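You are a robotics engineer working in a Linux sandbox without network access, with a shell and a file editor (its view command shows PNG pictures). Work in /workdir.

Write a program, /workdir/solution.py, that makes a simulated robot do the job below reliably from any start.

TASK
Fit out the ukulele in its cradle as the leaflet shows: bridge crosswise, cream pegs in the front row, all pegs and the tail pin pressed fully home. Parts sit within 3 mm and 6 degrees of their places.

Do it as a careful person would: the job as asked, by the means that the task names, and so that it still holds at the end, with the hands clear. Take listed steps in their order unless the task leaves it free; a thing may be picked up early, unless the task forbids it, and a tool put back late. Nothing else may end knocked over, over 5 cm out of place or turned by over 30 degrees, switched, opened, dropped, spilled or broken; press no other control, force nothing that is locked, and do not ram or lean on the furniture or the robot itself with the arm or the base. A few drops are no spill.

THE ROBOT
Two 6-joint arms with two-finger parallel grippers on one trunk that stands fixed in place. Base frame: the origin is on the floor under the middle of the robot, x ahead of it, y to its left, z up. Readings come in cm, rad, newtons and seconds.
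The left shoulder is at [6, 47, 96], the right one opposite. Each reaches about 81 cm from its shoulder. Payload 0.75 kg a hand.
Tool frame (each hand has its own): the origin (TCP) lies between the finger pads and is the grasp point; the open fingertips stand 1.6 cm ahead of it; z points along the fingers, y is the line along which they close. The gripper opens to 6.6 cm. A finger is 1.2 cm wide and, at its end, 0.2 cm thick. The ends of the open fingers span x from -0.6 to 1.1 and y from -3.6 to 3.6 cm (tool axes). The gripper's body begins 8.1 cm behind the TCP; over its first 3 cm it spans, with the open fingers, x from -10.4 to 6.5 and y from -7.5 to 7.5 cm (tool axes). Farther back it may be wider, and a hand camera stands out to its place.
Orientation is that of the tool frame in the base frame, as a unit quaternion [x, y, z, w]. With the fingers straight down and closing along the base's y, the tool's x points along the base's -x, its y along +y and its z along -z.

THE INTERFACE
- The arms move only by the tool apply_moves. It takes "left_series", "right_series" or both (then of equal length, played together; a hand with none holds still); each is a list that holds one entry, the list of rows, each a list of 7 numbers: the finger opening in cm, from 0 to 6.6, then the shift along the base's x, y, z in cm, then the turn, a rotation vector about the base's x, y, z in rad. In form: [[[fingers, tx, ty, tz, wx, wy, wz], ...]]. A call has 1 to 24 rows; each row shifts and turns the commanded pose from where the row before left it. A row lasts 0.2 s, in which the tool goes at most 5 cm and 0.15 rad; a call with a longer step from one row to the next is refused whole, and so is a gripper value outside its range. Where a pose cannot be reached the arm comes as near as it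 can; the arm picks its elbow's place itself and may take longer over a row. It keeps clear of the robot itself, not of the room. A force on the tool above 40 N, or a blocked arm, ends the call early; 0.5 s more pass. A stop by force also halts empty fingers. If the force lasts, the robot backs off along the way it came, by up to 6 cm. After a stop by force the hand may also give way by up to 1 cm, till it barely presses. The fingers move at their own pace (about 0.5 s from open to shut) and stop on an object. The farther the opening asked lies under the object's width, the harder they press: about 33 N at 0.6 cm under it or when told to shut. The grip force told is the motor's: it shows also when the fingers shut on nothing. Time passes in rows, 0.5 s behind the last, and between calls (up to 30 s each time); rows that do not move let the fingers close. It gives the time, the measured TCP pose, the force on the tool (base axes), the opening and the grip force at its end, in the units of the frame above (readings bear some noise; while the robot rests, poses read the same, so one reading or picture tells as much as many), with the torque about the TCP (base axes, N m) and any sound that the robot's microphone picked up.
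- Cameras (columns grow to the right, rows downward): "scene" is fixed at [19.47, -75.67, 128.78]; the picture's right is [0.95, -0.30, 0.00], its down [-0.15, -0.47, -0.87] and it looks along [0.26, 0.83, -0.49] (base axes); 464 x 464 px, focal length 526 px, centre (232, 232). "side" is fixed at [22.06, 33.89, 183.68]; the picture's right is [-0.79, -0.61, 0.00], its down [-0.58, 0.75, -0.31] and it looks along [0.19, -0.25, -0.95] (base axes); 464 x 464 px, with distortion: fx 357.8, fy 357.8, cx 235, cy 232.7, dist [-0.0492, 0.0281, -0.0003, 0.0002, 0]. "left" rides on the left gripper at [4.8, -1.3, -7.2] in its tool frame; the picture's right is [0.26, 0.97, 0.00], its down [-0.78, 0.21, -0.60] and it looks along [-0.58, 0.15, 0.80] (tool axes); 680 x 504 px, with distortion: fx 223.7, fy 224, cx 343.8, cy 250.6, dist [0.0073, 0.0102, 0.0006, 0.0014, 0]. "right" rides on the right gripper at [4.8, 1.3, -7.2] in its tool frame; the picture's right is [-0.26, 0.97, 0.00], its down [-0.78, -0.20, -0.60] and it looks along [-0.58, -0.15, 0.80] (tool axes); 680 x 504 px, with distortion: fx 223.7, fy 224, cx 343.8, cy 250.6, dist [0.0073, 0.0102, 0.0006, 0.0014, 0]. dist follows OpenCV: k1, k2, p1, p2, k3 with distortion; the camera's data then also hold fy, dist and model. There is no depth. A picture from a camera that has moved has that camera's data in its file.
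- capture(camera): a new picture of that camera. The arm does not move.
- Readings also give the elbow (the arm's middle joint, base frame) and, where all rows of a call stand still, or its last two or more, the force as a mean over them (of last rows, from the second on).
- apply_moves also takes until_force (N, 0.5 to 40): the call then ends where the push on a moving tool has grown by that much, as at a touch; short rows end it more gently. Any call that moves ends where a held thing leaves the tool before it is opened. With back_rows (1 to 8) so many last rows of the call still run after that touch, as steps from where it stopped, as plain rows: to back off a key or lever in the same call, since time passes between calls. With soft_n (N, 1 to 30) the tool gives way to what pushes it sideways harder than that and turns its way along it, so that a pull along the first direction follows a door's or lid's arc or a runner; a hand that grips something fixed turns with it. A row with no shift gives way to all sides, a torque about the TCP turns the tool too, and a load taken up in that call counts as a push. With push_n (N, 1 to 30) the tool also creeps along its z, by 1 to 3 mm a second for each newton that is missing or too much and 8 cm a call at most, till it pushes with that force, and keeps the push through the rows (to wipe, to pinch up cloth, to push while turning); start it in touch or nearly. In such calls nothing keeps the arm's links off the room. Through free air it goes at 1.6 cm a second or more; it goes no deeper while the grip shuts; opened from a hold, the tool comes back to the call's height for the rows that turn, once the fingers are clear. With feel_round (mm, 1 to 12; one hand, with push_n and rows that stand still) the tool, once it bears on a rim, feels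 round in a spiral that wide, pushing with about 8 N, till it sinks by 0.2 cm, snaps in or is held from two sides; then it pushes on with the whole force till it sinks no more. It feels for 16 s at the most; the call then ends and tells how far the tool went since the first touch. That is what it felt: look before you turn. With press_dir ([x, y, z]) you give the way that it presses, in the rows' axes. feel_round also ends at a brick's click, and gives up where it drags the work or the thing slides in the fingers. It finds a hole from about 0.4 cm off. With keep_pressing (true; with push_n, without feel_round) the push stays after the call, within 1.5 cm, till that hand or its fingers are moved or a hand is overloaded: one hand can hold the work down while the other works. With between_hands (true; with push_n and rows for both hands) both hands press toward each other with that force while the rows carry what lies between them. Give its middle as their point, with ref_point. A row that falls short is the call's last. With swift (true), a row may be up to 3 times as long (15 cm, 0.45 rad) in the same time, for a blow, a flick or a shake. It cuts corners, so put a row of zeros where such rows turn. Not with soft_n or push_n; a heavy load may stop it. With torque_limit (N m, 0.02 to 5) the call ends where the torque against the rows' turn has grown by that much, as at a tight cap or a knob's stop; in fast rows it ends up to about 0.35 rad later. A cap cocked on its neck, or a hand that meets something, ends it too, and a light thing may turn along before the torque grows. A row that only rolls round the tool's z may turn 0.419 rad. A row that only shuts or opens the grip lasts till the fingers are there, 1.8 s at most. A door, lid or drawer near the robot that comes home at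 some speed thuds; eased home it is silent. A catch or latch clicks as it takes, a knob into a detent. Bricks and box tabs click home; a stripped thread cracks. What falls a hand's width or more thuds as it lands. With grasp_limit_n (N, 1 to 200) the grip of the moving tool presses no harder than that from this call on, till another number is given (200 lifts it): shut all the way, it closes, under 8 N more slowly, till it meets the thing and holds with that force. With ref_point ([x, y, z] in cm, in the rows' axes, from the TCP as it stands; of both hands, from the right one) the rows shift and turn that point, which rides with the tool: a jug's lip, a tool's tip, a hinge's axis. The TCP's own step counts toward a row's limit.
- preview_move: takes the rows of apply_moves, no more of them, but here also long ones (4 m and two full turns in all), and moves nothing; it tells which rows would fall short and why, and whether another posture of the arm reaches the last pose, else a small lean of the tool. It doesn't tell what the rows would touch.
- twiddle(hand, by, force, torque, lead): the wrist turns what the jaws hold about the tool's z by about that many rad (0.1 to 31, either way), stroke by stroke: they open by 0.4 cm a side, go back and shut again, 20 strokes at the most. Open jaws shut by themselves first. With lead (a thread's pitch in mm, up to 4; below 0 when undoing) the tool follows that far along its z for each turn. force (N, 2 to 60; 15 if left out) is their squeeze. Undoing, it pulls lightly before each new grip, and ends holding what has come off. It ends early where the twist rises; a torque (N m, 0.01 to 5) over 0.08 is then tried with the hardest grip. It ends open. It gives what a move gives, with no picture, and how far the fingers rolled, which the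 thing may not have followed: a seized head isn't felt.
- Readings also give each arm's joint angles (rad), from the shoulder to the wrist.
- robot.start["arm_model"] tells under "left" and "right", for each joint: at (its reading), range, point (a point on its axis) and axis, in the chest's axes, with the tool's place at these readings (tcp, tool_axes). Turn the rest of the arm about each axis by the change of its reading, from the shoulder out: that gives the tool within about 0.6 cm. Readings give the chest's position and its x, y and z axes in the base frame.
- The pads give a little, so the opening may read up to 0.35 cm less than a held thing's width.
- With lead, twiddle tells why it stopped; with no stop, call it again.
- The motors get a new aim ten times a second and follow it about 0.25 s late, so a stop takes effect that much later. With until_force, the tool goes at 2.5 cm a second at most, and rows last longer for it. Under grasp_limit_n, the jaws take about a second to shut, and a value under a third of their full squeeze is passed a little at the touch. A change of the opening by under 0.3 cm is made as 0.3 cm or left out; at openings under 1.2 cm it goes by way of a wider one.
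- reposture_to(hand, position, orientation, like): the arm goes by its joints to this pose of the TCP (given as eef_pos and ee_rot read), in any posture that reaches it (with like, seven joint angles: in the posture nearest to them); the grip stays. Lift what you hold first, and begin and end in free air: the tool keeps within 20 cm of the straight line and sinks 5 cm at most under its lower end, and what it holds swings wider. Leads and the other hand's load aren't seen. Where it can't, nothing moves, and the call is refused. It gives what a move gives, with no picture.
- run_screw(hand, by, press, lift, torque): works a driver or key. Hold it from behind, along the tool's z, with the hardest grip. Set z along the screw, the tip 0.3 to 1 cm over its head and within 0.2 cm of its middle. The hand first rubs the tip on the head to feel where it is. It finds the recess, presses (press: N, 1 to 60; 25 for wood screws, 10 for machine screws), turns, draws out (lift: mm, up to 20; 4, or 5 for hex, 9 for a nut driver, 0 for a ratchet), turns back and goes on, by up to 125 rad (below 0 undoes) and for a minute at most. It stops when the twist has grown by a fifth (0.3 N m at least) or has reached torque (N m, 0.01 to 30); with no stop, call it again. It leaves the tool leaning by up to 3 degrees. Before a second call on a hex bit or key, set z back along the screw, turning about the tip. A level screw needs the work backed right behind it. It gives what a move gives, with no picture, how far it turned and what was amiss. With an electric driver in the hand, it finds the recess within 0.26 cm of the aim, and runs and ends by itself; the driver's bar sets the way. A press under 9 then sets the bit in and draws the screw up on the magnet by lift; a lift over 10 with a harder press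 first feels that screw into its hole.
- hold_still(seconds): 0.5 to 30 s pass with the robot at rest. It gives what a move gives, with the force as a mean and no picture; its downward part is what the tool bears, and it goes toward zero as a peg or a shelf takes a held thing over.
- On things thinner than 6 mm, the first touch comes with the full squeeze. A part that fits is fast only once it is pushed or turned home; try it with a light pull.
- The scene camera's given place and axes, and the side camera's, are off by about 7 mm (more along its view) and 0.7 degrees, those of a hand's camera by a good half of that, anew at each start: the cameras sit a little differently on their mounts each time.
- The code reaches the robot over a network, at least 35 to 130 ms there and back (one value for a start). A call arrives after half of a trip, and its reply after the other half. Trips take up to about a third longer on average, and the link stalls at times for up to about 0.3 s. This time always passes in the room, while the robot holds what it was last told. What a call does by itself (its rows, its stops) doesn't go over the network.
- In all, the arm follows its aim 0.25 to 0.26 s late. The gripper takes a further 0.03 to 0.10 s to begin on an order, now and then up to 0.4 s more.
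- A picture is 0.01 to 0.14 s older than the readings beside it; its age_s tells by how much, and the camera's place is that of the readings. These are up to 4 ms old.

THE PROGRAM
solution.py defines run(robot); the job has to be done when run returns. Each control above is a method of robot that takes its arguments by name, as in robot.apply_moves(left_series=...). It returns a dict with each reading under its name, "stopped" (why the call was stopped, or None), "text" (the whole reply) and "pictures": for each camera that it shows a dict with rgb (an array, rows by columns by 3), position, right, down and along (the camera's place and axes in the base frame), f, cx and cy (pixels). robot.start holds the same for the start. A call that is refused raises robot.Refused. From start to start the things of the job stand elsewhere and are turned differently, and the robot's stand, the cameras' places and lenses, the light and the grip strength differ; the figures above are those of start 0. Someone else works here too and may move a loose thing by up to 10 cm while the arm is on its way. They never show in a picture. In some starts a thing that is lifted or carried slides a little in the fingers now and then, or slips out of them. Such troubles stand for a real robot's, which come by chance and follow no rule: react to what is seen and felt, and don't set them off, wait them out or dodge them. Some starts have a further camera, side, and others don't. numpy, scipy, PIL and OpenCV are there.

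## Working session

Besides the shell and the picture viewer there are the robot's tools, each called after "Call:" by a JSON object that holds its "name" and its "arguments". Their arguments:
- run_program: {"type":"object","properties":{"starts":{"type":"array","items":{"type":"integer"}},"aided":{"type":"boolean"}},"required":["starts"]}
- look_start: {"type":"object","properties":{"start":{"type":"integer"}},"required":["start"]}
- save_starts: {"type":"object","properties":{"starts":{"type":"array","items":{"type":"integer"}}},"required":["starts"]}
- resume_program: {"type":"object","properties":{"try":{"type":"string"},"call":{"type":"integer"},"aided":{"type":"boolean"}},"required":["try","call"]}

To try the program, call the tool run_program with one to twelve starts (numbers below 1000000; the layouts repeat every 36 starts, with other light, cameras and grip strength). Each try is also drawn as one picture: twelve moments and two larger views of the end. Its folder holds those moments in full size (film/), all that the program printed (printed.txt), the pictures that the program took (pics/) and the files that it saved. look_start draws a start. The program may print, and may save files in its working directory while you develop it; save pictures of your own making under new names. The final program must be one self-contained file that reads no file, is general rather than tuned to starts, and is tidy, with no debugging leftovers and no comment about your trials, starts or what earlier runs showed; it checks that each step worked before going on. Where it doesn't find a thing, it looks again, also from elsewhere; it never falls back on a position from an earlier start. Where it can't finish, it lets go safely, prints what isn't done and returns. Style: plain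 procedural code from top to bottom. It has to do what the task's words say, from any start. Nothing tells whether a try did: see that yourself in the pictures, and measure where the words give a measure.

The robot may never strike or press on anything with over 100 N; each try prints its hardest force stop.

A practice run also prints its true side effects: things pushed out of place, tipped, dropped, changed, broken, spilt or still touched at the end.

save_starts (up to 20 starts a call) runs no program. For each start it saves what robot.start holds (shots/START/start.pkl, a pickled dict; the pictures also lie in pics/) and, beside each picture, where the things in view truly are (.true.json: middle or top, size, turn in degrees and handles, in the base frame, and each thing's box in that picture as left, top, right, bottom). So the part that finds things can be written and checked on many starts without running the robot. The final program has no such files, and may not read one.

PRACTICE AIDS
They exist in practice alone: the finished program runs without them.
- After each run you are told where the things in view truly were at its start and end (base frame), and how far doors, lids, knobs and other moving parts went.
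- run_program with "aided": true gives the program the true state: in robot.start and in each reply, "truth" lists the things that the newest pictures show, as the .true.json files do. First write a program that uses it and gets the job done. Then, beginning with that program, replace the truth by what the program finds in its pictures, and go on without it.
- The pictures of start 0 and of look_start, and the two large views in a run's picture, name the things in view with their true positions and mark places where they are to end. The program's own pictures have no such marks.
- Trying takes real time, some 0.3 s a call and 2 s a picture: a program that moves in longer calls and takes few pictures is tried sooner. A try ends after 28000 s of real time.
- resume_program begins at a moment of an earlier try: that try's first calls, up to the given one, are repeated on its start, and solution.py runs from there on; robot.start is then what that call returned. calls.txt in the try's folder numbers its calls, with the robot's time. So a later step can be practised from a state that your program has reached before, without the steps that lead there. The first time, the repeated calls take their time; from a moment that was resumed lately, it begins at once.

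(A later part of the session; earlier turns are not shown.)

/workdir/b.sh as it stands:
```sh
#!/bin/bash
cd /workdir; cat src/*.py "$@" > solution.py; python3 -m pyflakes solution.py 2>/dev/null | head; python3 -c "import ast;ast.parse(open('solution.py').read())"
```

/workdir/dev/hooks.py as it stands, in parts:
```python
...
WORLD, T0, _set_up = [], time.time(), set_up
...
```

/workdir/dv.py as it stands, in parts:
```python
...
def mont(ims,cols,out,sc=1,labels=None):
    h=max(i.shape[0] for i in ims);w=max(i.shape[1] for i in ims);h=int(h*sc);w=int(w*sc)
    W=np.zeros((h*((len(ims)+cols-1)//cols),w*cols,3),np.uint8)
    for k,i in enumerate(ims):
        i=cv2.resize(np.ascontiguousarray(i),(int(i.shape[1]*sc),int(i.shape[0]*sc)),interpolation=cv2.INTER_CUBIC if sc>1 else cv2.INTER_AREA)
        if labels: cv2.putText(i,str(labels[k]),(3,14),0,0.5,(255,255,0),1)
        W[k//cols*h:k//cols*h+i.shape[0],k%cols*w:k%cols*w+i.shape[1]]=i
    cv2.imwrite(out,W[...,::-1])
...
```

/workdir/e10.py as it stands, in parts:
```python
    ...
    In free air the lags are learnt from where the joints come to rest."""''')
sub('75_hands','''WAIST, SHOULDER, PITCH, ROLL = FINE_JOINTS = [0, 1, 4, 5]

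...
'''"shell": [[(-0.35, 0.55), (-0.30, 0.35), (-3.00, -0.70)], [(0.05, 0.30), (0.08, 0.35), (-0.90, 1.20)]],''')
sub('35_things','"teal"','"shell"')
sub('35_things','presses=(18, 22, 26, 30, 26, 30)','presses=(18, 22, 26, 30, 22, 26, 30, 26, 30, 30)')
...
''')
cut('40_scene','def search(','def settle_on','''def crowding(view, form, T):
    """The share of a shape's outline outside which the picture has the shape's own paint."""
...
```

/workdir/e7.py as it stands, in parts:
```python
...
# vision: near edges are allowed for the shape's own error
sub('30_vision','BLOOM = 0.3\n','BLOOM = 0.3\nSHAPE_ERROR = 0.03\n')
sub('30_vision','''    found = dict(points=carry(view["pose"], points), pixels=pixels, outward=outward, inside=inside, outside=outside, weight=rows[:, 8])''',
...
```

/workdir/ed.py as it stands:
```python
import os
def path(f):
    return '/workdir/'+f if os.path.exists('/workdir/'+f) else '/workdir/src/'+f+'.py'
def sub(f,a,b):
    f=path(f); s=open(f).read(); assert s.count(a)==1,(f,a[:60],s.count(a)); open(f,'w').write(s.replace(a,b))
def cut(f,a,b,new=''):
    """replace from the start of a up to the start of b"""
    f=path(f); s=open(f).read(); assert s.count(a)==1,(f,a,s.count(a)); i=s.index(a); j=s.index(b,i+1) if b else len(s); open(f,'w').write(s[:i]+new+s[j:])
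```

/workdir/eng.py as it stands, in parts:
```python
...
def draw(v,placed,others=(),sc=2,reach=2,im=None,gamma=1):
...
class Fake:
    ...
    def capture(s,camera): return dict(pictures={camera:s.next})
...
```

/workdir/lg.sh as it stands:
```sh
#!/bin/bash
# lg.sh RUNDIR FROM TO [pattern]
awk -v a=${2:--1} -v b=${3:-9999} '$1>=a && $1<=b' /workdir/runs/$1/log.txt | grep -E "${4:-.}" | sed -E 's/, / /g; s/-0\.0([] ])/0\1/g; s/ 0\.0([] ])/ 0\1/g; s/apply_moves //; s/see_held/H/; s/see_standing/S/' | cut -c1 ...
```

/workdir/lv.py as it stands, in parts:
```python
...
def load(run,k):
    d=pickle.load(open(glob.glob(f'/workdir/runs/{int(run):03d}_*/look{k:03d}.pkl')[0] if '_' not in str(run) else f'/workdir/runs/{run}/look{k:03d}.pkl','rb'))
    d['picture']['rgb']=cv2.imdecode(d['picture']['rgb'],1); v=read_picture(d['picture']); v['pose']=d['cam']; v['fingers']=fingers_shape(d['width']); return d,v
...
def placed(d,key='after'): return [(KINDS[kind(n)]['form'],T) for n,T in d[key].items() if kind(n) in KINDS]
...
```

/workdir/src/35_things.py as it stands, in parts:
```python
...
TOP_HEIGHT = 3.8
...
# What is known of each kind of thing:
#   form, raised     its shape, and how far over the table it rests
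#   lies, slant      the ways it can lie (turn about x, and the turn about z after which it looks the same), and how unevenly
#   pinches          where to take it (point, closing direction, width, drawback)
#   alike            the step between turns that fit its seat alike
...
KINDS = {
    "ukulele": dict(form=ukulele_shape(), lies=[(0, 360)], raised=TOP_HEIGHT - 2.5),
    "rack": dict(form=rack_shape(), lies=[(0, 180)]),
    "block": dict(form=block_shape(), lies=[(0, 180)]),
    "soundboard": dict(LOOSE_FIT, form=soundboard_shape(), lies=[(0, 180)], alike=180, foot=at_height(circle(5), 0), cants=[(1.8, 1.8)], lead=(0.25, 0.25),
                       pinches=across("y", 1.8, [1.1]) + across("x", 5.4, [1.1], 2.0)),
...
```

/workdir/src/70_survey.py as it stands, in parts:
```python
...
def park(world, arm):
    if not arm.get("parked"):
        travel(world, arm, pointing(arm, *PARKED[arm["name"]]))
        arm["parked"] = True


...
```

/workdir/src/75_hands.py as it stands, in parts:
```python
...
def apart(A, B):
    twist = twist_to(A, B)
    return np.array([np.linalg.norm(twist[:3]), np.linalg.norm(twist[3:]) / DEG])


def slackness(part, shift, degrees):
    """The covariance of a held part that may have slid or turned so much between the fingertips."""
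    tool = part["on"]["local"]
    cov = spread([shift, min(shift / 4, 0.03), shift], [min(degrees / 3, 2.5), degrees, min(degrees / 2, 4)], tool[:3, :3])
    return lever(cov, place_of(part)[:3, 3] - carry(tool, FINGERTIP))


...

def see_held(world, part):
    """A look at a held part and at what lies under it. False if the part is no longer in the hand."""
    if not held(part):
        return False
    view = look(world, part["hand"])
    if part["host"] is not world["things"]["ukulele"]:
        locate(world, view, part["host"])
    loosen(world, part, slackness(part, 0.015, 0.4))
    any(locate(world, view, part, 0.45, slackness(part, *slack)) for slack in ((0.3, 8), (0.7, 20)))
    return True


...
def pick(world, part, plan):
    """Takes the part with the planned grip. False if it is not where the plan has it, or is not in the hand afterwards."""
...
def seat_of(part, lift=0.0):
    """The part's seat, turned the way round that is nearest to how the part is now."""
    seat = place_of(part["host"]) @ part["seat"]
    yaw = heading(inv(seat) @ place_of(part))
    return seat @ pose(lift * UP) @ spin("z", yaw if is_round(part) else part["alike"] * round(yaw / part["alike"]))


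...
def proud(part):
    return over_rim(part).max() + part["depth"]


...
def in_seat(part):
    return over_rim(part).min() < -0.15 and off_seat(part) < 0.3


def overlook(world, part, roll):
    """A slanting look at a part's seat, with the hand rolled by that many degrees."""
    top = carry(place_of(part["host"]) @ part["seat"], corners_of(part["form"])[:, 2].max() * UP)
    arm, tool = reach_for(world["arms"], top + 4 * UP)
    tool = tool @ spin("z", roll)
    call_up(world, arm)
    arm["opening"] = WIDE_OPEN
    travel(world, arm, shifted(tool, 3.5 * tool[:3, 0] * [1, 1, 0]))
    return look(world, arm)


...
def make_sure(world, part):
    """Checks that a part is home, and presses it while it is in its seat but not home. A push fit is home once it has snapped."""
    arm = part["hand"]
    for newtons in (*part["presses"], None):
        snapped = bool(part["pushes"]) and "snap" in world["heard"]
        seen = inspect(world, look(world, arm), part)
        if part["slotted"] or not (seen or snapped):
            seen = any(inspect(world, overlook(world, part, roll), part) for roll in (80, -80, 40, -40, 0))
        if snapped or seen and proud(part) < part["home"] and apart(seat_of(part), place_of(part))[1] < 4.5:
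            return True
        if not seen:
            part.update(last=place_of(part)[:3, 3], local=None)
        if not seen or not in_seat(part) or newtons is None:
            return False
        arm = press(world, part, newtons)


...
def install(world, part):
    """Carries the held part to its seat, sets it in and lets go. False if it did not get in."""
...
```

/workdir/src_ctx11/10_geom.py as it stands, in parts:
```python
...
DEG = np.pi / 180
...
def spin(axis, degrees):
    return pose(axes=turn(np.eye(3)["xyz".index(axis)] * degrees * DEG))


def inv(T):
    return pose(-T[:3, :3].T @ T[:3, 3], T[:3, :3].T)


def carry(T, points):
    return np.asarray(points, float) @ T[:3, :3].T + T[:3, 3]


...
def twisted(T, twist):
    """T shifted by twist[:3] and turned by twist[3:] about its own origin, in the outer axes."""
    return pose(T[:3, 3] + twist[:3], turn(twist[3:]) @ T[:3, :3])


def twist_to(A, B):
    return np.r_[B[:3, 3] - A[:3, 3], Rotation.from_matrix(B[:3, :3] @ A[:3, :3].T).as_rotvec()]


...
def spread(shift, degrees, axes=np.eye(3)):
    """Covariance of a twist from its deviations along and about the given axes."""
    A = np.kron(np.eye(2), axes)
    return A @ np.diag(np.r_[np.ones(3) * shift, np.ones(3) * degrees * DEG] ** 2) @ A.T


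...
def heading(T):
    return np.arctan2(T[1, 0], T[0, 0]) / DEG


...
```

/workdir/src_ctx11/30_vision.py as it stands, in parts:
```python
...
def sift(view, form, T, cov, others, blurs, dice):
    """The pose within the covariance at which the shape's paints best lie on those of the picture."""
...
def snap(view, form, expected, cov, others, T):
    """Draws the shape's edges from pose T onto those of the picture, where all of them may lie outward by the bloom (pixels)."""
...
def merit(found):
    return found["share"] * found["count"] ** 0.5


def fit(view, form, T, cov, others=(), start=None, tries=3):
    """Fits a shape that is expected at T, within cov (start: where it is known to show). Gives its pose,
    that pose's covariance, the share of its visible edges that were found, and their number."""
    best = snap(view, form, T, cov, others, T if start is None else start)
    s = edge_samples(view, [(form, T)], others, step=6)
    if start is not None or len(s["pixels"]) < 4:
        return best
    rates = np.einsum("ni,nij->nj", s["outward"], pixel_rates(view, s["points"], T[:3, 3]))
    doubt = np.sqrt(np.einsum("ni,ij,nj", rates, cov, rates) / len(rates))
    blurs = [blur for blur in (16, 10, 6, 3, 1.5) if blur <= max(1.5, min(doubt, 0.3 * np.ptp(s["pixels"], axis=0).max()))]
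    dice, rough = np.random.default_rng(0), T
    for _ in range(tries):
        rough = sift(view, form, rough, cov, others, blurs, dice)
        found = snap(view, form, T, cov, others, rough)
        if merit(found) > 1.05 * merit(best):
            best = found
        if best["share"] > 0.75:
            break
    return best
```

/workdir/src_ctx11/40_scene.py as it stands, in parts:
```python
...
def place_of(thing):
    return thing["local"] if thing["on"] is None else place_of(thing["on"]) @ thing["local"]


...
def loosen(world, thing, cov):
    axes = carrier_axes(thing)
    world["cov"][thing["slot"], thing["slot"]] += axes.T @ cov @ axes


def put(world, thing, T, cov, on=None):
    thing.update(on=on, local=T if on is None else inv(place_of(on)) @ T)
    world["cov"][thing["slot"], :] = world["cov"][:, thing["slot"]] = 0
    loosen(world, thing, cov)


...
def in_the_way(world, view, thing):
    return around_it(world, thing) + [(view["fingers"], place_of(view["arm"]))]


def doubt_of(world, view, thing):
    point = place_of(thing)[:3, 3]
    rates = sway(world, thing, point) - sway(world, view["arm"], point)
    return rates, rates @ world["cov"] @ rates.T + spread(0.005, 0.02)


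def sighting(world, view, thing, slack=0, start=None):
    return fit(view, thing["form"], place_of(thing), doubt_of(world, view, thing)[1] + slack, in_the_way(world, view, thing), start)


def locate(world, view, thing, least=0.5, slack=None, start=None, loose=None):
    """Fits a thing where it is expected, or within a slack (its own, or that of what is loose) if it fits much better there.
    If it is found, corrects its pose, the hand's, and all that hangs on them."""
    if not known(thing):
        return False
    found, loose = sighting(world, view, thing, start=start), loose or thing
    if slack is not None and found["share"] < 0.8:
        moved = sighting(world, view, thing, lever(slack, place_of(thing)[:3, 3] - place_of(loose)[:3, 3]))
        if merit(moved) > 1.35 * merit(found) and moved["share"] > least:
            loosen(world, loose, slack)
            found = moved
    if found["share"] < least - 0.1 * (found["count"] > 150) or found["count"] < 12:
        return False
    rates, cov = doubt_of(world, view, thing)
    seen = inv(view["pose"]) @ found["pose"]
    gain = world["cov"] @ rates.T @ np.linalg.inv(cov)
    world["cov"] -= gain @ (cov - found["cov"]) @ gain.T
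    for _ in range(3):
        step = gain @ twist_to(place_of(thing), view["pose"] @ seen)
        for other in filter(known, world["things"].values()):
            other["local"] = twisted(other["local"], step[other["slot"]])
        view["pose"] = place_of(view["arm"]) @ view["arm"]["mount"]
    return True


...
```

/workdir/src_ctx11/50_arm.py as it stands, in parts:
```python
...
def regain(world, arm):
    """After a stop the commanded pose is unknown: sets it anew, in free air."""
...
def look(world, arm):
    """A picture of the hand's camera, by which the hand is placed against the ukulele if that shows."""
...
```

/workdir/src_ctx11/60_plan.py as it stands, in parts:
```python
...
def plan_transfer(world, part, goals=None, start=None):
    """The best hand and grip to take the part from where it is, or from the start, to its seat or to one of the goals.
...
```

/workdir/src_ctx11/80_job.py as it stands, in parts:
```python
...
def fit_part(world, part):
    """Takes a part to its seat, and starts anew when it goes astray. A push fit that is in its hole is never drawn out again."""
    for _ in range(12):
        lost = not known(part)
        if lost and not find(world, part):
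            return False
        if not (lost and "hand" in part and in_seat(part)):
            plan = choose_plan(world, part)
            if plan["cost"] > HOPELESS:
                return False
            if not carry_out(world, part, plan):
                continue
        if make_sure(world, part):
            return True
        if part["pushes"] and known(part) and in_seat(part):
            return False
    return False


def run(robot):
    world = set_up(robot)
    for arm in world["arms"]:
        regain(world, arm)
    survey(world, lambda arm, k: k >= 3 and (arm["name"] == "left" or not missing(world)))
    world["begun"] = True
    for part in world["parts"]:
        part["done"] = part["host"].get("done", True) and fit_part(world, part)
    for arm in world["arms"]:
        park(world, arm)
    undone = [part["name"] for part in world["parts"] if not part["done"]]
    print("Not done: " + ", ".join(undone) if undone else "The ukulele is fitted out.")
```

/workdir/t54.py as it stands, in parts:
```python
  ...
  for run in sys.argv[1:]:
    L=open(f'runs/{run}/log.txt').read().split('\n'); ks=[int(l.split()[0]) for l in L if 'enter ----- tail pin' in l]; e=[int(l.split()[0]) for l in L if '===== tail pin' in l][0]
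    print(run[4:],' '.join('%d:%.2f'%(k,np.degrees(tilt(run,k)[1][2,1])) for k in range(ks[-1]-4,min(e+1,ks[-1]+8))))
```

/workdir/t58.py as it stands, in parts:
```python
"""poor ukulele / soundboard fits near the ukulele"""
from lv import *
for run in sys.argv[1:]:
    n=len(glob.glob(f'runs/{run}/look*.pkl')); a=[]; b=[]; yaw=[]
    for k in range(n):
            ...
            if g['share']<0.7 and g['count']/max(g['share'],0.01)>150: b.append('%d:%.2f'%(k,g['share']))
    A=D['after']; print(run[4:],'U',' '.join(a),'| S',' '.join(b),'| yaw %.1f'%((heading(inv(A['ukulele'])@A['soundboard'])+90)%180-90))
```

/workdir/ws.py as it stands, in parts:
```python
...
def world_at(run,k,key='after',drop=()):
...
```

```bash
cd /workdir && cat > t59.py <<'EOF'
"""harder search for the ukulele in looks where it fitted poorly"""
from lv import *
CASES=[('022_start21',34),('022_start25',81),('022_start38',55),('027_start30',9),('027_start30',10),('027_start30',12),('027_start30',76),('027_start49',12),('027_start52',34),('027_start59',97),('027_start59',100),('027_start59',103),('027_start67',53),('027_start67',54),('027_start67',81),('027_start73',78),('031_start100',46),('031_start100',47),('031_start100',49),('031_start104',14),('031_start109',59),('031_start115',75)]
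form=KINDS['ukulele']['form']
if __name__=='__main__':
  for run,k in CASES:
    d,v=load(run,k); T=d['after']['ukulele']; cov=[c for kd,_,c,f in d['fits'] if kd=='ukulele'][-1]
    others=[(v['fingers'],d['after'][d['hand']])]+[(fo,X) for fo,X in placed(d) if fo is not form]
    t=time.time(); f=fit(v,form,T,cov,others); t=time.time()-t; out='%.2f/%d %.1fs'%(f['share'],f['count'],t); dice=np.random.default_rng(1); res=[]
    for i in range(8):
        S=twisted(T,dice.multivariate_normal(np.zeros(6),cov)*0.7)
        r=sift(v,form,S,cov/4,others,[10,6,3,1.5],dice); g=snap(v,form,T,cov,others,r); res.append(g)
    g=max(res,key=merit); A=d['after'][d['hand']]; off=twist_to(A,g['pose']@inv(T)@A)
    print(run[4:],k,out,'|',' '.join('%.2f'%r['share'] for r in res),'| off',off[:3].round(1),(off[3:]/DEG).round(1),flush=True)
EOF
python3 t59.py
```

```text
start21 34 0.95/818 0.4s | 0.95 0.96 0.95 0.95 0.95 0.95 0.95 0.40 | off [-0.  0.  0.] [-0.1  0.4 -0.3]
start25 81 0.21/203 0.7s | 0.23 0.19 0.97 0.97 0.97 0.25 0.97 0.97 | off [ 0.3  0.6 -0. ] [ 0.8  2.2 -1. ]
start38 55 0.25/52 0.3s | 0.05 0.13 0.25 0.13 0.26 0.00 0.09 0.08 | off [-0.   0.1 -0.3] [0.5 1.6 0.6]
start30 9 0.31/137 0.6s | 0.28 0.27 0.90 0.89 0.90 0.28 0.28 0.90 | off [ 0.1  0.7 -0.3] [1.7 0.8 1.7]
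start30 10 0.28/179 0.7s | 0.21 0.28 0.97 0.68 0.97 0.39 0.36 0.76 | off [ 0.2  0.7 -0.3] [1.6 1.4 1.3]
start30 12 0.21/153 0.8s | 0.20 0.21 0.91 0.91 0.91 0.20 0.20 0.91 | off [ 0.1  0.7 -0.3] [1.7 1.1 1.5]
start30 76 0.96/408 0.7s | 0.51 0.97 0.96 0.97 0.97 0.96 0.25 0.96 | off [-0.3  0.6 -0. ] [-1.   1.7  0.8]
start49 12 0.29/271 0.8s | 0.29 0.95 0.95 0.24 0.29 0.29 0.21 0.28 | off [0.1 2.7 0.2] [ 0.5 -1.3 -1.2]
start52 34 0.51/66 0.2s | 0.05 0.05 0.07 0.06 0.07 0.05 0.00 0.05 | off [-0.  -0.  -0.1] [-0.   0.3 -0. ]
start59 97 0.22/178 0.8s | 0.21 0.20 0.92 0.92 0.93 0.20 0.92 0.01 | off [1.4 0.6 1.8] [ 0.4 -1.6  0.7]
start59 100 0.09/141 0.8s | 0.17 0.10 0.04 0.11 0.05 0.18 0.11 0.11 | off [ 1.2 -0.3  1.3] [ 1.1 -3.9  0.1]
start59 103 0.19/201 0.8s | 0.91 0.19 0.06 0.09 0.07 0.17 0.15 0.07 | off [1.3 0.1 1.7] [-0.3 -1.6 -0.5]
start67 53 0.37/386 0.8s | 0.37 0.11 0.37 0.37 0.37 0.37 0.11 0.37 | off [0. 0. 0.] [0.1 0.  0.1]
start67 54 0.15/274 0.7s | 0.15 0.05 0.15 0.15 0.15 0.15 0.05 0.14 | off [-0.1  0.1 -0. ] [0.1 0.  0.4]
start67 81 0.33/230 0.7s | 0.34 0.97 0.97 0.97 0.97 0.98 0.34 0.97 | off [ 0.3 -0.1 -0.2] [ 2.7 -1.2  0.8]
start73 78 0.37/244 0.7s | 0.38 0.22 0.21 0.39 0.23 0.96 0.17 0.23 | off [-0.3 -0.3 -0.1] [-1.   1.9  0.4]
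start100 46 0.44/348 0.8s | 0.42 0.43 0.42 0.48 0.42 0.43 0.50 0.42 | off [ 0.4  0.1 -0.6] [ 1.9 -0.4  3.1]
start100 47 0.26/389 0.9s | 0.29 0.96 0.30 0.96 0.27 0.33 0.30 0.28 | off [0.9 0.3 0.3] [-1.6  3.7 -5.2]
start100 49 0.24/428 0.8s | 0.31 0.31 0.32 0.86 0.95 0.33 0.87 0.29 | off [0.9 0.2 0.4] [-1.6  3.7 -5.3]
start104 14 0.65/322 0.7s | 0.65 0.66 0.66 0.67 0.44 0.63 0.17 0.66 | off [ 0.1 -0.2 -0. ] [0.3 0.4 0.1]
start109 59 0.22/172 0.7s | 0.23 0.96 0.95 0.22 0.95 0.35 0.22 0.95 | off [-0.2 -0.6  0. ] [-1.5  1.3  0.4]
start115 75 0.28/118 0.5s | 0.60 0.29 0.28 0.32 0.31 0.59 0.43 0.25 | off [-0.1 -0.6 -0.1] [-1.8  0.6  0.3]
```

```bash
cd /workdir && cat > t60.py <<'EOF'
from lv import *
ims=[]; L=[a.split('/') for a in sys.argv[1:]]
for run,k in L:
    d,v=load(run,int(k)); ims.append(draw(v,placed(d)+[(v['fingers'],d['after'][d['hand']])],sc=1,gamma=0.8)[::-1,::-1])
mont(ims,3,'/workdir/v/a.png',0.85,[r[9:]+'/'+k for r,k in L])
EOF
rm -f v/a.png; python3 t60.py 027_start59/44 027_start59/57 027_start59/100 027_start67/53 027_start67/54 027_start28/61
```

```text
(no output)
```

View /workdir/v/a.png

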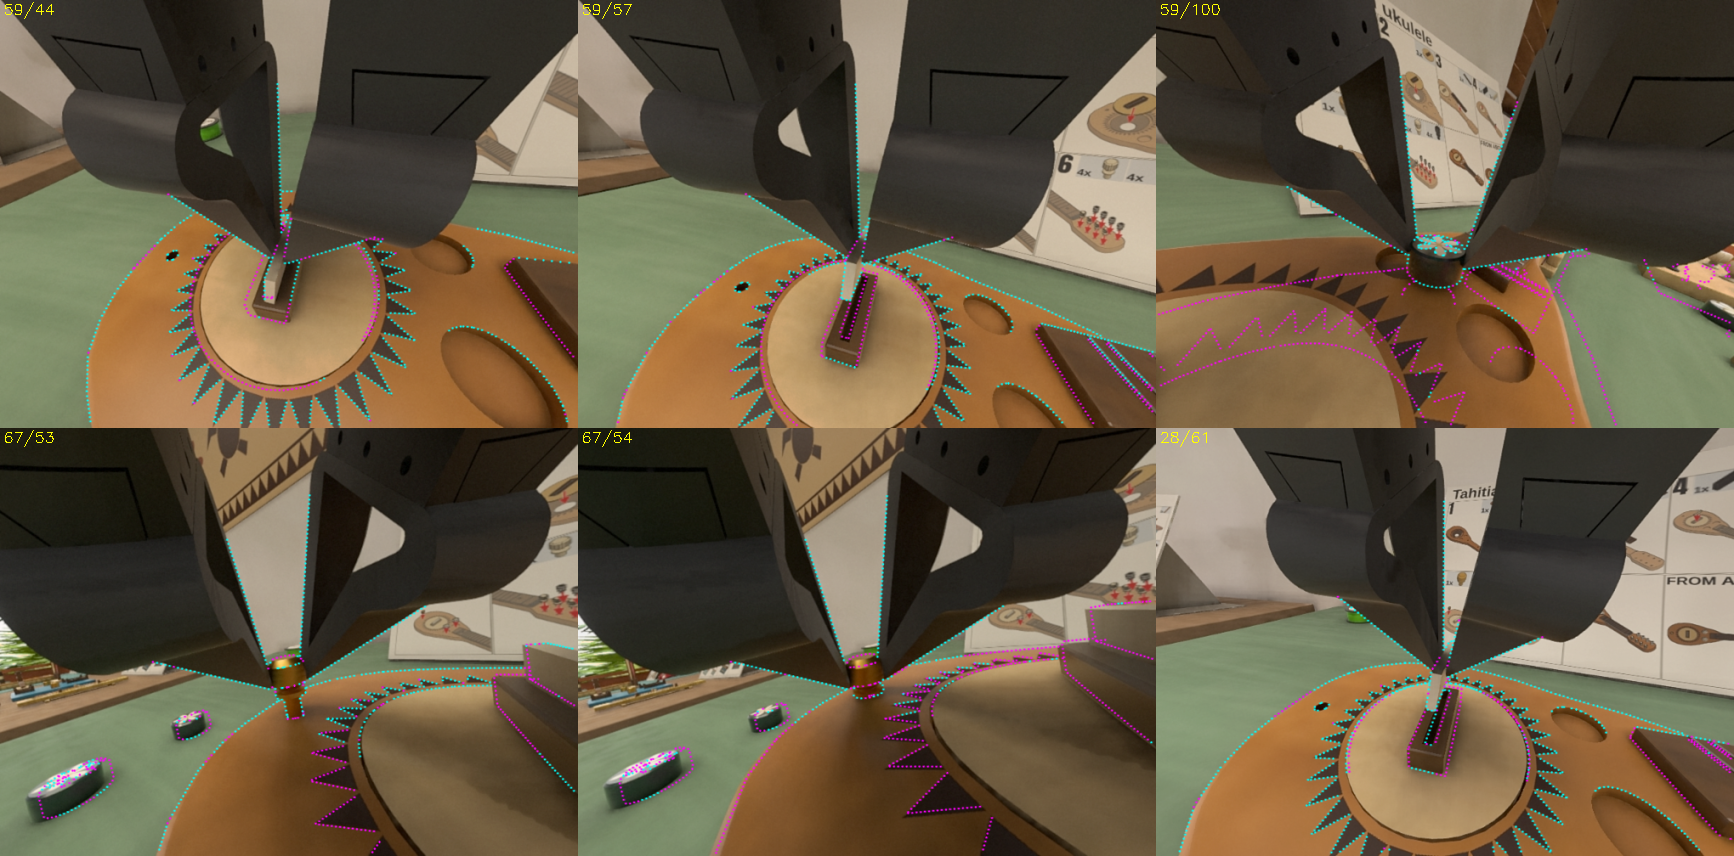

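```bash
cd /workdir && cat > /tmp/e.py <<'EOF'
from ed import *
sub('30_vision','''    for _ in range(tries):
        rough = sift(view, form, rough, cov, others, blurs, dice)
        found = snap(view, form, T, cov, others, rough)
        if merit(found) > 1.05 * merit(best):
            best = found
        if best["share"] > 0.75:
            break
''','''    for attempt in range(tries):
        if attempt < 3:
            rough = sift(view, form, rough, cov, others, blurs, dice)
        else:
            rough = sift(view, form, twisted(T, dice.multivariate_normal(np.zeros(6), cov / 2)), cov / 4, others, blurs[-4:], dice)
        found = snap(view, form, T, cov, others, rough)
        if merit(found) > 1.05 * merit(best):
            best = found
        if best["share"] > 0.75 or attempt > 1 and (best["share"] > 0.62 or len(s["pixels"]) < 120):
            break
''')
sub('30_vision','''    that pose's covariance, the share of its visible edges that were found, and their number."""''','''    that pose's covariance, the share of its visible edges that were found, and their number.
    Tries after the third begin at random poses, since a pattern may fit half well a step aside."""''')
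sub('40_scene','''def sighting(world, view, thing, slack=0, start=None):
    return fit(view, thing["form"], place_of(thing), doubt_of(world, view, thing)[1] + slack, in_the_way(world, view, thing), start)''','''def sighting(world, view, thing, slack=0, start=None, tries=3):
    return fit(view, thing["form"], place_of(thing), doubt_of(world, view, thing)[1] + slack, in_the_way(world, view, thing), start, tries)''')
sub('40_scene','''place_of(thing)[:3, 3] - place_of(loose)[:3, 3]))
''','''place_of(thing)[:3, 3] - place_of(loose)[:3, 3]), tries=thing.get("tries", 3))
''')
sub('35_things','''lies=[(0, 360)], raised=TOP_HEIGHT - 2.5),''','''lies=[(0, 360)], raised=TOP_HEIGHT - 2.5, tries=18),''')
sub('35_things','''#   form, raised     its shape, and how far over the table it rests
''','''#   form, raised     its shape, and how far over the table it rests
#   tries            how often to try to fit that shape to a picture
''')
sub('75_hands','''def see_held(world, part):''','''def follow_host(world, view, part):
    """Finds a part's host anew if that is itself a part, which a touch may shift in its seat."""
    if "host" in part["host"]:
        loosen(world, part["host"], spread([0.02, 0.02, 0.005], [0.05, 0.05, 0.3]))
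        locate(world, view, part["host"], 0.5, spread([0.15, 0.15, 0.05], [0.6, 0.6, 4]))


def see_held(world, part):''')
sub('75_hands','''    if part["host"] is not world["things"]["ukulele"]:
        locate(world, view, part["host"])
    loosen(world, part, slackness(part, 0.015, 0.4))''','''    follow_host(world, view, part)
    loosen(world, part, slackness(part, 0.015, 0.4))''')
sub('75_hands','''    if part["host"] is not world["things"]["ukulele"]:
        locate(world, view, part["host"])
    T = seat_of''','''    follow_host(world, view, part)
    T = seat_of''')
EOF
python3 /tmp/e.py; cat > t61.py <<'EOF'
from t59 import *
from ws import world_at
for run,k in CASES:
    d,v=load(run,k); T=d['after']['ukulele']; cov=[c for kd,_,c,f in d['fits'] if kd=='ukulele'][-1]
    others=[(v['fingers'],d['after'][d['hand']])]+[(fo,X) for fo,X in placed(d) if fo is not form]
    t=time.time(); f=fit(v,form,T,cov,others,None,18); print(run[9:],k,'%.2f/%d %.1fs'%(f['share'],f['count'],time.time()-t),end='; ',flush=True)
print()
for run,k in [('027_start59',44),('027_start59',57),('027_start59',63),('027_start28',61),('031_start100',51),('031_start100',69),('031_start100',73),('022_start24',43),('022_start21',61)]:
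    w,v,D=world_at(run,k); t=w['things']['soundboard']; U=w['things']['ukulele']; T0=place_of(t); put(w,t,T0,spread(0.01,0.1),U); put(w,U,place_of(U),spread(0.001,0.01),w['things']['table']); put(w,v['arm'],v['arm']['local'],spread(0.01,0.05))
    a=sighting(w,v,t)['share']; follow_host(w,v,w['things']['saddle']); d=twist_to(place_of(U)@t['seat'],place_of(t))
    print(run[4:],k,'%.2f -> %.2f'%(a,sighting(w,v,t)['share']),d[:3].round(2),'yaw %.1f'%((heading(inv(place_of(U))@place_of(t))+90)%180-90))
EOF
python3 t61.py
```

```text
21 34 0.95/818 0.4s; 25 81 0.97/631 1.1s; 38 55 0.25/52 0.3s; 30 9 0.91/356 1.1s; 30 10 0.97/446 1.2s; 30 12 0.91/527 1.1s; 30 76 0.96/408 0.6s; 49 12 0.96/704 1.2s; 52 34 0.51/66 0.2s; 59 97 0.93/621 1.2s; 59 100 0.84/591 0.9s; 59 103 0.91/605 0.9s; 67 53 0.37/386 3.4s; 67 54 0.15/274 3.4s; 67 81 0.97/603 1.1s; 73 78 0.96/460 0.9s; 100 46 0.95/806 1.7s; 100 47 0.96/1110 1.3s; 100 49 0.95/1129 2.1s; 104 14 0.65/322 0.7s; 109 59 0.95/573 1.2s; 115 75 0.62/222 2.2s; 
start59 44 0.26 -> 0.82 [-0.02 -0.03  0.2 ] yaw 0.4
start59 57 0.40 -> 0.79 [-0.04  0.03  0.23] yaw -0.3
start59 63 0.24 -> 0.85 [ 0.03 -0.02  0.2 ] yaw 0.3
start28 61 0.88 -> 0.93 [0.   0.02 0.03] yaw 0.4
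start100 51 0.77 -> 0.86 [0.03 0.   0.03] yaw 0.4
start100 69 0.84 -> 0.89 [ 0.04 -0.02  0.02] yaw 0.3
start100 73 0.55 -> 0.94 [ 0.09 -0.03  0.01] yaw 4.4
start24 43 0.82 -> 0.87 [-0. -0. -0.] yaw 0.5
start21 61 0.70 -> 0.79 [ 0.03 -0.05 -0.  ] yaw -0.0
```

```bash
cd /workdir && ./lg.sh 027_start59 8 16 | grep -v sink | cut -c1-150; ./lg.sh 027_start59 40 72 | grep -E "inspect|=====|press|enter|pick" | cut -c1-150; cat > t62.py <<'EOF'
from ws import *
for run in sys.argv[1:]:
    n=len(glob.glob(f'runs/{run}/look*.pkl')); L=open(f'runs/{run}/log.txt').read().split('\n'); out=[]
    ks=[int(l.split()[0]) for l in L if '===== soundboard' in l or '===== saddle' in l]
    for k in ks:
        w,v,D=world_at(run,k); t=w['things']['soundboard']; U=w['things']['ukulele']; T0=place_of(t); put(w,t,T0,spread([0.1,0.1,0.1],[1,1,2]),U); put(w,U,place_of(U),spread(0.001,0.01),w['things']['table']); put(w,v['arm'],v['arm']['local'],spread(0.01,0.05))
        follow_host(w,v,w['things']['saddle']); t['hand']=v['arm']
        out.append('%.2f proud %.2f (was %.2f) yaw %+.1f'%(sighting(w,v,t)['share'],proud(t),(carry(inv(seat_of(t))@T0,t['foot'])[:,2].max()),(heading(inv(place_of(U))@place_of(t))+90)%180-90))
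    print(run[4:],' | '.join(out))
EOF
python3 t62.py $(cd runs; ls -d 022_* 027_* 031_*)
```

```text
8 H -4.01 +23.08 h -0.75 -0.61 r -0.7 -0.2 +58.2 F [-1 1 -10] w 1.68 [0.99 -0.01 2.76] uku 0.00/0 uku 0.00/0 sou 0.85/331
8 pick soundboard True left cost 0.27 w 1.8 tilt 23.17 False
9 H -0.11 -0.02 h +5.21 +5.60 r +1.3 +1.8 +0.1 F [-5 2 4] w 1.68 [0.99 -0.01 2.76] uku 0.91/440 sou 0.87/343
10 H +0.04 +0.04 h +1.55 +2.01 r +0.7 +2.5 -0.4 F [4 -2 5] w 1.68 [0.99 -0.01 2.76] uku 0.97/651 sou 0.87/342
11 H -0.15 +0.25 h +0.68 +1.11 r +1.1 +2.2 +0.0 F [-4 2 3] w 1.68 [0.99 -0.01 2.76] uku 0.98/770 sou 0.88/347
11 line_up 2 -0.15 +0.25 h +0.68 +1.11 r +1.1 +2.2 +0.0
11 call 41 {'stopped': 'stopped in row 1 (left hand): the held thing left the tool; the commanded pose is now the measured one' 'stopped in row 1 (lef
11 H -0.29 +0.06 h +0.20 +0.69 r +1.1 +2.5 -0.1 F [-10 6 -1] w 0 [0.99 -0.01 2.76] 
11 enter ----- soundboard False 7
12 find soundboard True [60.79 22.21 77.24] 0.1
13 inspect soundboard True proud 0 -0.03 +0.04 h -0.80 -0.60 r -1.0 -0.7 +0.3 uku 0.88/798 sou 0.76/175 sou 0.77/274
13 fit_part ===== soundboard True 29 calls; now 47 t 97.3 cpu 22.16 wall 119.3
14 S True [43.13 5.94 74.83] uku 0.82/141 fre 0.75/333 fre 0.75/333
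15 S True [43.13 5.94 74.83] uku 0.88/106 fre 0.77/295 fre 0.77/295
16 H -17.38 -7.61 h -1.79 -1.60 r +0.1 +1.2 +8.4 F [6 -3 -10] w 4.1 [-6.24 0.11 5.96] uku 0.53/98 fre 0.69/184 fre 0.70/147
16 pick fretboard True left cost 7.23 w 4.2 tilt 29.47 False
40 pick saddle True left cost 1.84 w 0.4 tilt 11.64 False
44 enter ----- saddle True 18
45 inspect saddle True proud 0.27 +0.02 -0.02 h -0.78 -0.33 r +0.6 +5.7 -0.2 uku 0.95/852 sou 0.19/45 sad 0.80/36
46 inspect saddle True proud 0.21 -0.03 -0.00 h -0.86 -0.39 r -0.8 +6.1 +0.1 uku 0.91/739 sou 0.21/34 sad 0.95/36
48 press 6
49 inspect saddle True proud 0.25 -0.13 -0.02 h -0.64 -0.35 r -0.2 +3.7 +0.0 uku 0.92/781 sou 0.27/79 sad 0.94/45
50 inspect saddle True proud 0.23 -0.04 -0.00 h -0.85 -0.37 r -0.8 +6.2 +0.1 uku 0.91/710 sou 0.26/45 sad 0.97/36
52 press 10
53 inspect saddle True proud 0.26 -0.10 -0.01 h -0.55 -0.34 r -0.2 +2.8 +0.0 uku 0.93/735 sou 0.28/81 sad 0.90/43
54 inspect saddle True proud 0.23 -0.01 -0.00 h -0.83 -0.37 r -0.7 +5.9 +0.1 uku 0.92/721 sou 0.25/41 sad 0.97/37
57 pick saddle True left cost 0.9 w 0.4 tilt 28.14 False
63 enter ----- saddle True 29
64 inspect saddle False proud -0.2 -0.04 -0.05 h -0.86 -0.80 r +2.8 -0.5 +0.1 uku 0.98/795 sou 0.09/22 sad 0.81/38
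65 inspect saddle True proud -0.09 +0.18 -0.02 h -0.95 -0.69 r -1.2 -3.3 -0.1 uku 0.91/724 sou 0.30/55 sad 1.00/37
65 fit_part ===== saddle True 114 calls; now 271 t 451.3 cpu 59.55 wall 491.94
69 pick tail pin True right cost 0.03 w 1.8 tilt 10.0 True
start20 0.88 proud 0.06 (was 0.06) yaw +1.2 | 0.92 proud 0.05 (was 0.05) yaw +2.3
start21 0.74 proud 0.06 (was 0.07) yaw -0.3 | 0.97 proud 0.02 (was 0.04) yaw +0.6
start22 0.89 proud 0.05 (was 0.05) yaw +0.0 | 0.87 proud 0.03 (was 0.06) yaw +0.6
start24 0.86 proud 0.05 (was 0.05) yaw -0.0 | 0.82 proud -0.02 (was 0.03) yaw +1.2
start25 0.87 proud 0.03 (was 0.07) yaw +0.8 | 0.85 proud 0.03 (was 0.04) yaw +1.4
start32 0.84 proud 0.05 (was 0.05) yaw +0.5 | 0.98 proud 0.02 (was 0.03) yaw +1.7
start33 0.88 proud 0.07 (was 0.08) yaw +0.4 | 0.97 proud 0.05 (was 0.09) yaw +0.5
start36 0.96 proud 0.04 (was 0.05) yaw -0.2 | 1.00 proud 0.03 (was 0.03) yaw +0.1
start37 0.73 proud 0.08 (was 0.08) yaw +0.9 | 1.00 proud 0.04 (was 0.02) yaw +0.4
start38 0.81 proud 0.08 (was 0.09) yaw +0.3 | 0.98 proud 0.04 (was 0.05) yaw -0.2
start28 0.90 proud 0.07 (was 0.07) yaw -0.1 | 0.97 proud 0.03 (was 0.05) yaw +0.8
start30 0.79 proud 0.06 (was 0.08) yaw +0.1 | 0.95 proud 0.02 (was -0.00) yaw +1.1
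start44 0.91 proud 0.05 (was 0.07) yaw +0.2 | 0.00 proud 0.06 (was 0.06) yaw +0.2
start49 0.89 proud 0.06 (was 0.06) yaw +0.9 | 0.00 proud 0.06 (was 0.06) yaw +0.9
start51 0.80 proud 0.03 (was 0.03) yaw -0.2 | 0.94 proud 0.01 (was 0.05) yaw +0.8
start52 0.87 proud 0.07 (was 0.07) yaw -0.8 | 0.99 proud 0.04 (was 0.05) yaw -0.9
start59 0.76 proud 0.41 (was -0.06) yaw +0.2 | 0.94 proud 0.49 (was 0.77) yaw -0.7
start67 0.89 proud 0.08 (was 0.08) yaw +1.4 | 0.89 proud 0.03 (was 0.05) yaw +2.9
start72 0.80 proud 0.06 (was 0.10) yaw -0.6 | 0.97 proud 0.01 (was 0.04) yaw -0.3
start73 0.78 proud 0.07 (was 0.06) yaw +0.5 | 0.99 proud 0.03 (was 0.01) yaw +0.5
start100 0.91 proud 0.04 (was 0.04) yaw -0.1 | 0.92 proud 0.00 (was 0.04) yaw +1.8
start104 0.84 proud 0.03 (was 0.01) yaw -0.4 | 0.95 proud 0.01 (was 0.01) yaw -0.4
start107 0.89 proud 0.05 (was 0.05) yaw +1.5 | 0.91 proud 0.01 (was 0.04) yaw +2.7
start109 0.74 proud 0.09 (was 0.09) yaw +2.8 | 0.99 proud 0.03 (was 0.03) yaw +3.0
start115 0.88 proud 0.08 (was 0.08) yaw -0.5 | 0.94 proud 0.03 (was 0.05) yaw +0.5
start116 0.84 proud 0.06 (was 0.07) yaw +0.2 | 0.98 proud 0.01 (was -0.02) yaw +0.3
start130 0.92 proud 0.04 (was 0.03) yaw -0.1 | 0.88 proud 0.02 (was 0.05) yaw +1.8
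start135 0.91 proud 0.06 (was 0.05) yaw +0.2 | 0.86 proud 0.04 (was 0.05) yaw -0.1
start142 0.91 proud 0.06 (was 0.04) yaw +0.1 | 0.93 proud 0.01 (was 0.03) yaw +1.2
start153 0.85 proud 0.08 (was 0.08) yaw +0.3 | 0.85 proud 0.03 (was 0.05) yaw +0.1
```

```bash
cd /workdir && cat > /tmp/e.py <<'EOF'
from ed import *
sub('75_hands','''def overlook(world, part, roll):''','''def is_home(part):
    return proud(part) < part["home"] and apart(seat_of(part), place_of(part))[1] < 4.5


def overlook(world, part, roll):''')
sub('75_hands','''        if snapped or seen and proud(part) < part["home"] and apart(seat_of(part), place_of(part))[1] < 4.5:''','''        if snapped or seen and is_home(part):''')
sub('80_job','''        if not (lost and "hand" in part and in_seat(part)):
            plan''','''        if lost and "hand" in part and in_seat(part):
            part["hand"] = overlook(world, part, 0)["arm"]
        else:
            plan''')
sub('80_job','''        part["done"] = part["host"].get("done", True) and fit_part(world, part)
''','''        host = part["host"]
        part["done"] = host.get("done", True) and fit_part(world, part)
        if part["done"] and "host" in host and not is_home(host):
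            host["done"] = fit_part(world, host)
''')
EOF
python3 /tmp/e.py; cat > dev/y6.py <<'EOF'

def tr(world):
    r = world["robot"].capture(camera="scene")
    return [(t["name"][-6:], t["centre"], t.get("turn")) for t in r["truth"] if "sadd" in t["name"] or "soundb" in t["name"]]
def go(world):
    th = world["things"]; part = th["soundboard"]; arm = th["left"]; regain(world, arm); part["hand"] = arm; look(world, arm)
    print("before", tr(world))
    plan = plan_transfer(world, part); print("cost", plan["cost"], plan["width"]); print(pick(world, part, plan))
    seat0 = part["seat"]; part["seat"] = seat0 @ spin("z", 8); print(install(world, part)); part["seat"] = seat0
    follow_host(world, look(world, arm), th["saddle"]); print("turned", tr(world), is_home(part), apart(seat_of(part), place_of(part)))
    print(fit_part(world, part), apart(seat_of(part), place_of(part)))
    for a in world["arms"]: park(world, a)
EOF
python3 mkres.py 031_start116 109 dev/y6.py
```

```text
resume at call 515
```

Call:
{"name": "resume_program", "arguments": {"try": "031_start116", "call": 515, "aided": true}}

```text
start 116: the program ran to its end; ended at 919 s after 67 calls; force stops 0; side effects: none; picture: runs/035_start116/film.png
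truly, at the start (base frame, cm): round soundboard middle [63.7, 47.2, 74.9], turned 161.0 degrees; cream bone saddle middle [44.0, 43.5, 75.4], turned -90.0 degrees; black string nut middle [40.6, 26.8, 74.9], turned 179.0 degrees; dark fretboard middle [44.1, -0.6, 75.2], turned -83.0 degrees; shell medallion middle [37.3, 40.3, 74.7], turned 129.0 degrees; shell medallion middle [46.3, 23.5, 74.7], turned -115.0 degrees; cream tuning peg middle [42.0, -15.5, 76.3], turned -90.0 degrees; cream tuning peg middle [42.0, -20.5, 76.3], turned -90.0 degrees; cream tuning peg middle [42.0, -25.5, 76.3], turned -90.0 degrees; cream tuning peg middle [42.0, -30.5, 76.3], turned -90.0 degrees; black tuning peg middle [47.5, -15.5, 76.3], turned -90.0 degrees; black tuning peg middle [47.5, -20.5, 76.3], turned -90.0 degrees; black tuning peg middle [47.5, -25.5, 76.3], turned -90.0 degrees; black tuning peg middle [47.5, -30.5, 76.3], turned -90.0 degrees; brass tail pin middle [44.7, -35.5, 76.0], turned -90.0 degrees; ukulele body middle [61.0, 4.3, 76.9], turned -90.0 degrees
truly, at the end (base frame, cm): round soundboard middle [60.9, 22.5, 78.1], turned 90.0 degrees; cream bone saddle middle [60.9, 22.5, 79.2], turned 90.0 degrees; black string nut middle [61.1, -9.3, 78.1], turned 90.0 degrees; dark fretboard middle [61.0, 1.5, 78.2], turned -89.0 degrees; shell medallion middle [37.3, 40.3, 74.7], turned 129.0 degrees; shell medallion middle [46.3, 23.5, 74.7], turned -115.0 degrees; cream tuning peg middle [42.0, -15.5, 76.3], turned -90.0 degrees; cream tuning peg middle [42.0, -20.5, 76.3], turned -90.0 degrees; cream tuning peg middle [42.0, -25.5, 76.3], turned -90.0 degrees; cream tuning peg middle [42.0, -30.5, 76.3], turned -90.0 degrees; black tuning peg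 middle [47.5, -15.5, 76.3], turned -90.0 degrees; black tuning peg middle [47.5, -20.5, 76.3], turned -90.0 degrees; black tuning peg middle [47.5, -25.5, 76.3], turned -90.0 degrees; black tuning peg middle [47.5, -30.5, 76.3], turned -90.0 degrees; brass tail pin middle [60.8, 30.9, 78.1], turned 179.0 degrees
before [('dboard', [60.9, 22.5, 78.1], None), ('saddle', [60.8, 22.5, 79.2], None)]
cost 0.01388254716066548 1.8
True
True
turned [('dboard', [60.9, 22.5, 78.1], None), ('saddle', [60.9, 22.5, 79.2], None)] False [0.08377023 7.33008596]
True [0.08198802 0.2997662 ]
17 looks 67 calls 918 s; wall 97
```

```bash
cd /workdir && ./b.sh dev/hooks.py; df -h /workdir | tail -1; du -sh runs
```

```text
/dev/vda        252G   14G   68G  17% /
12G	runs
```

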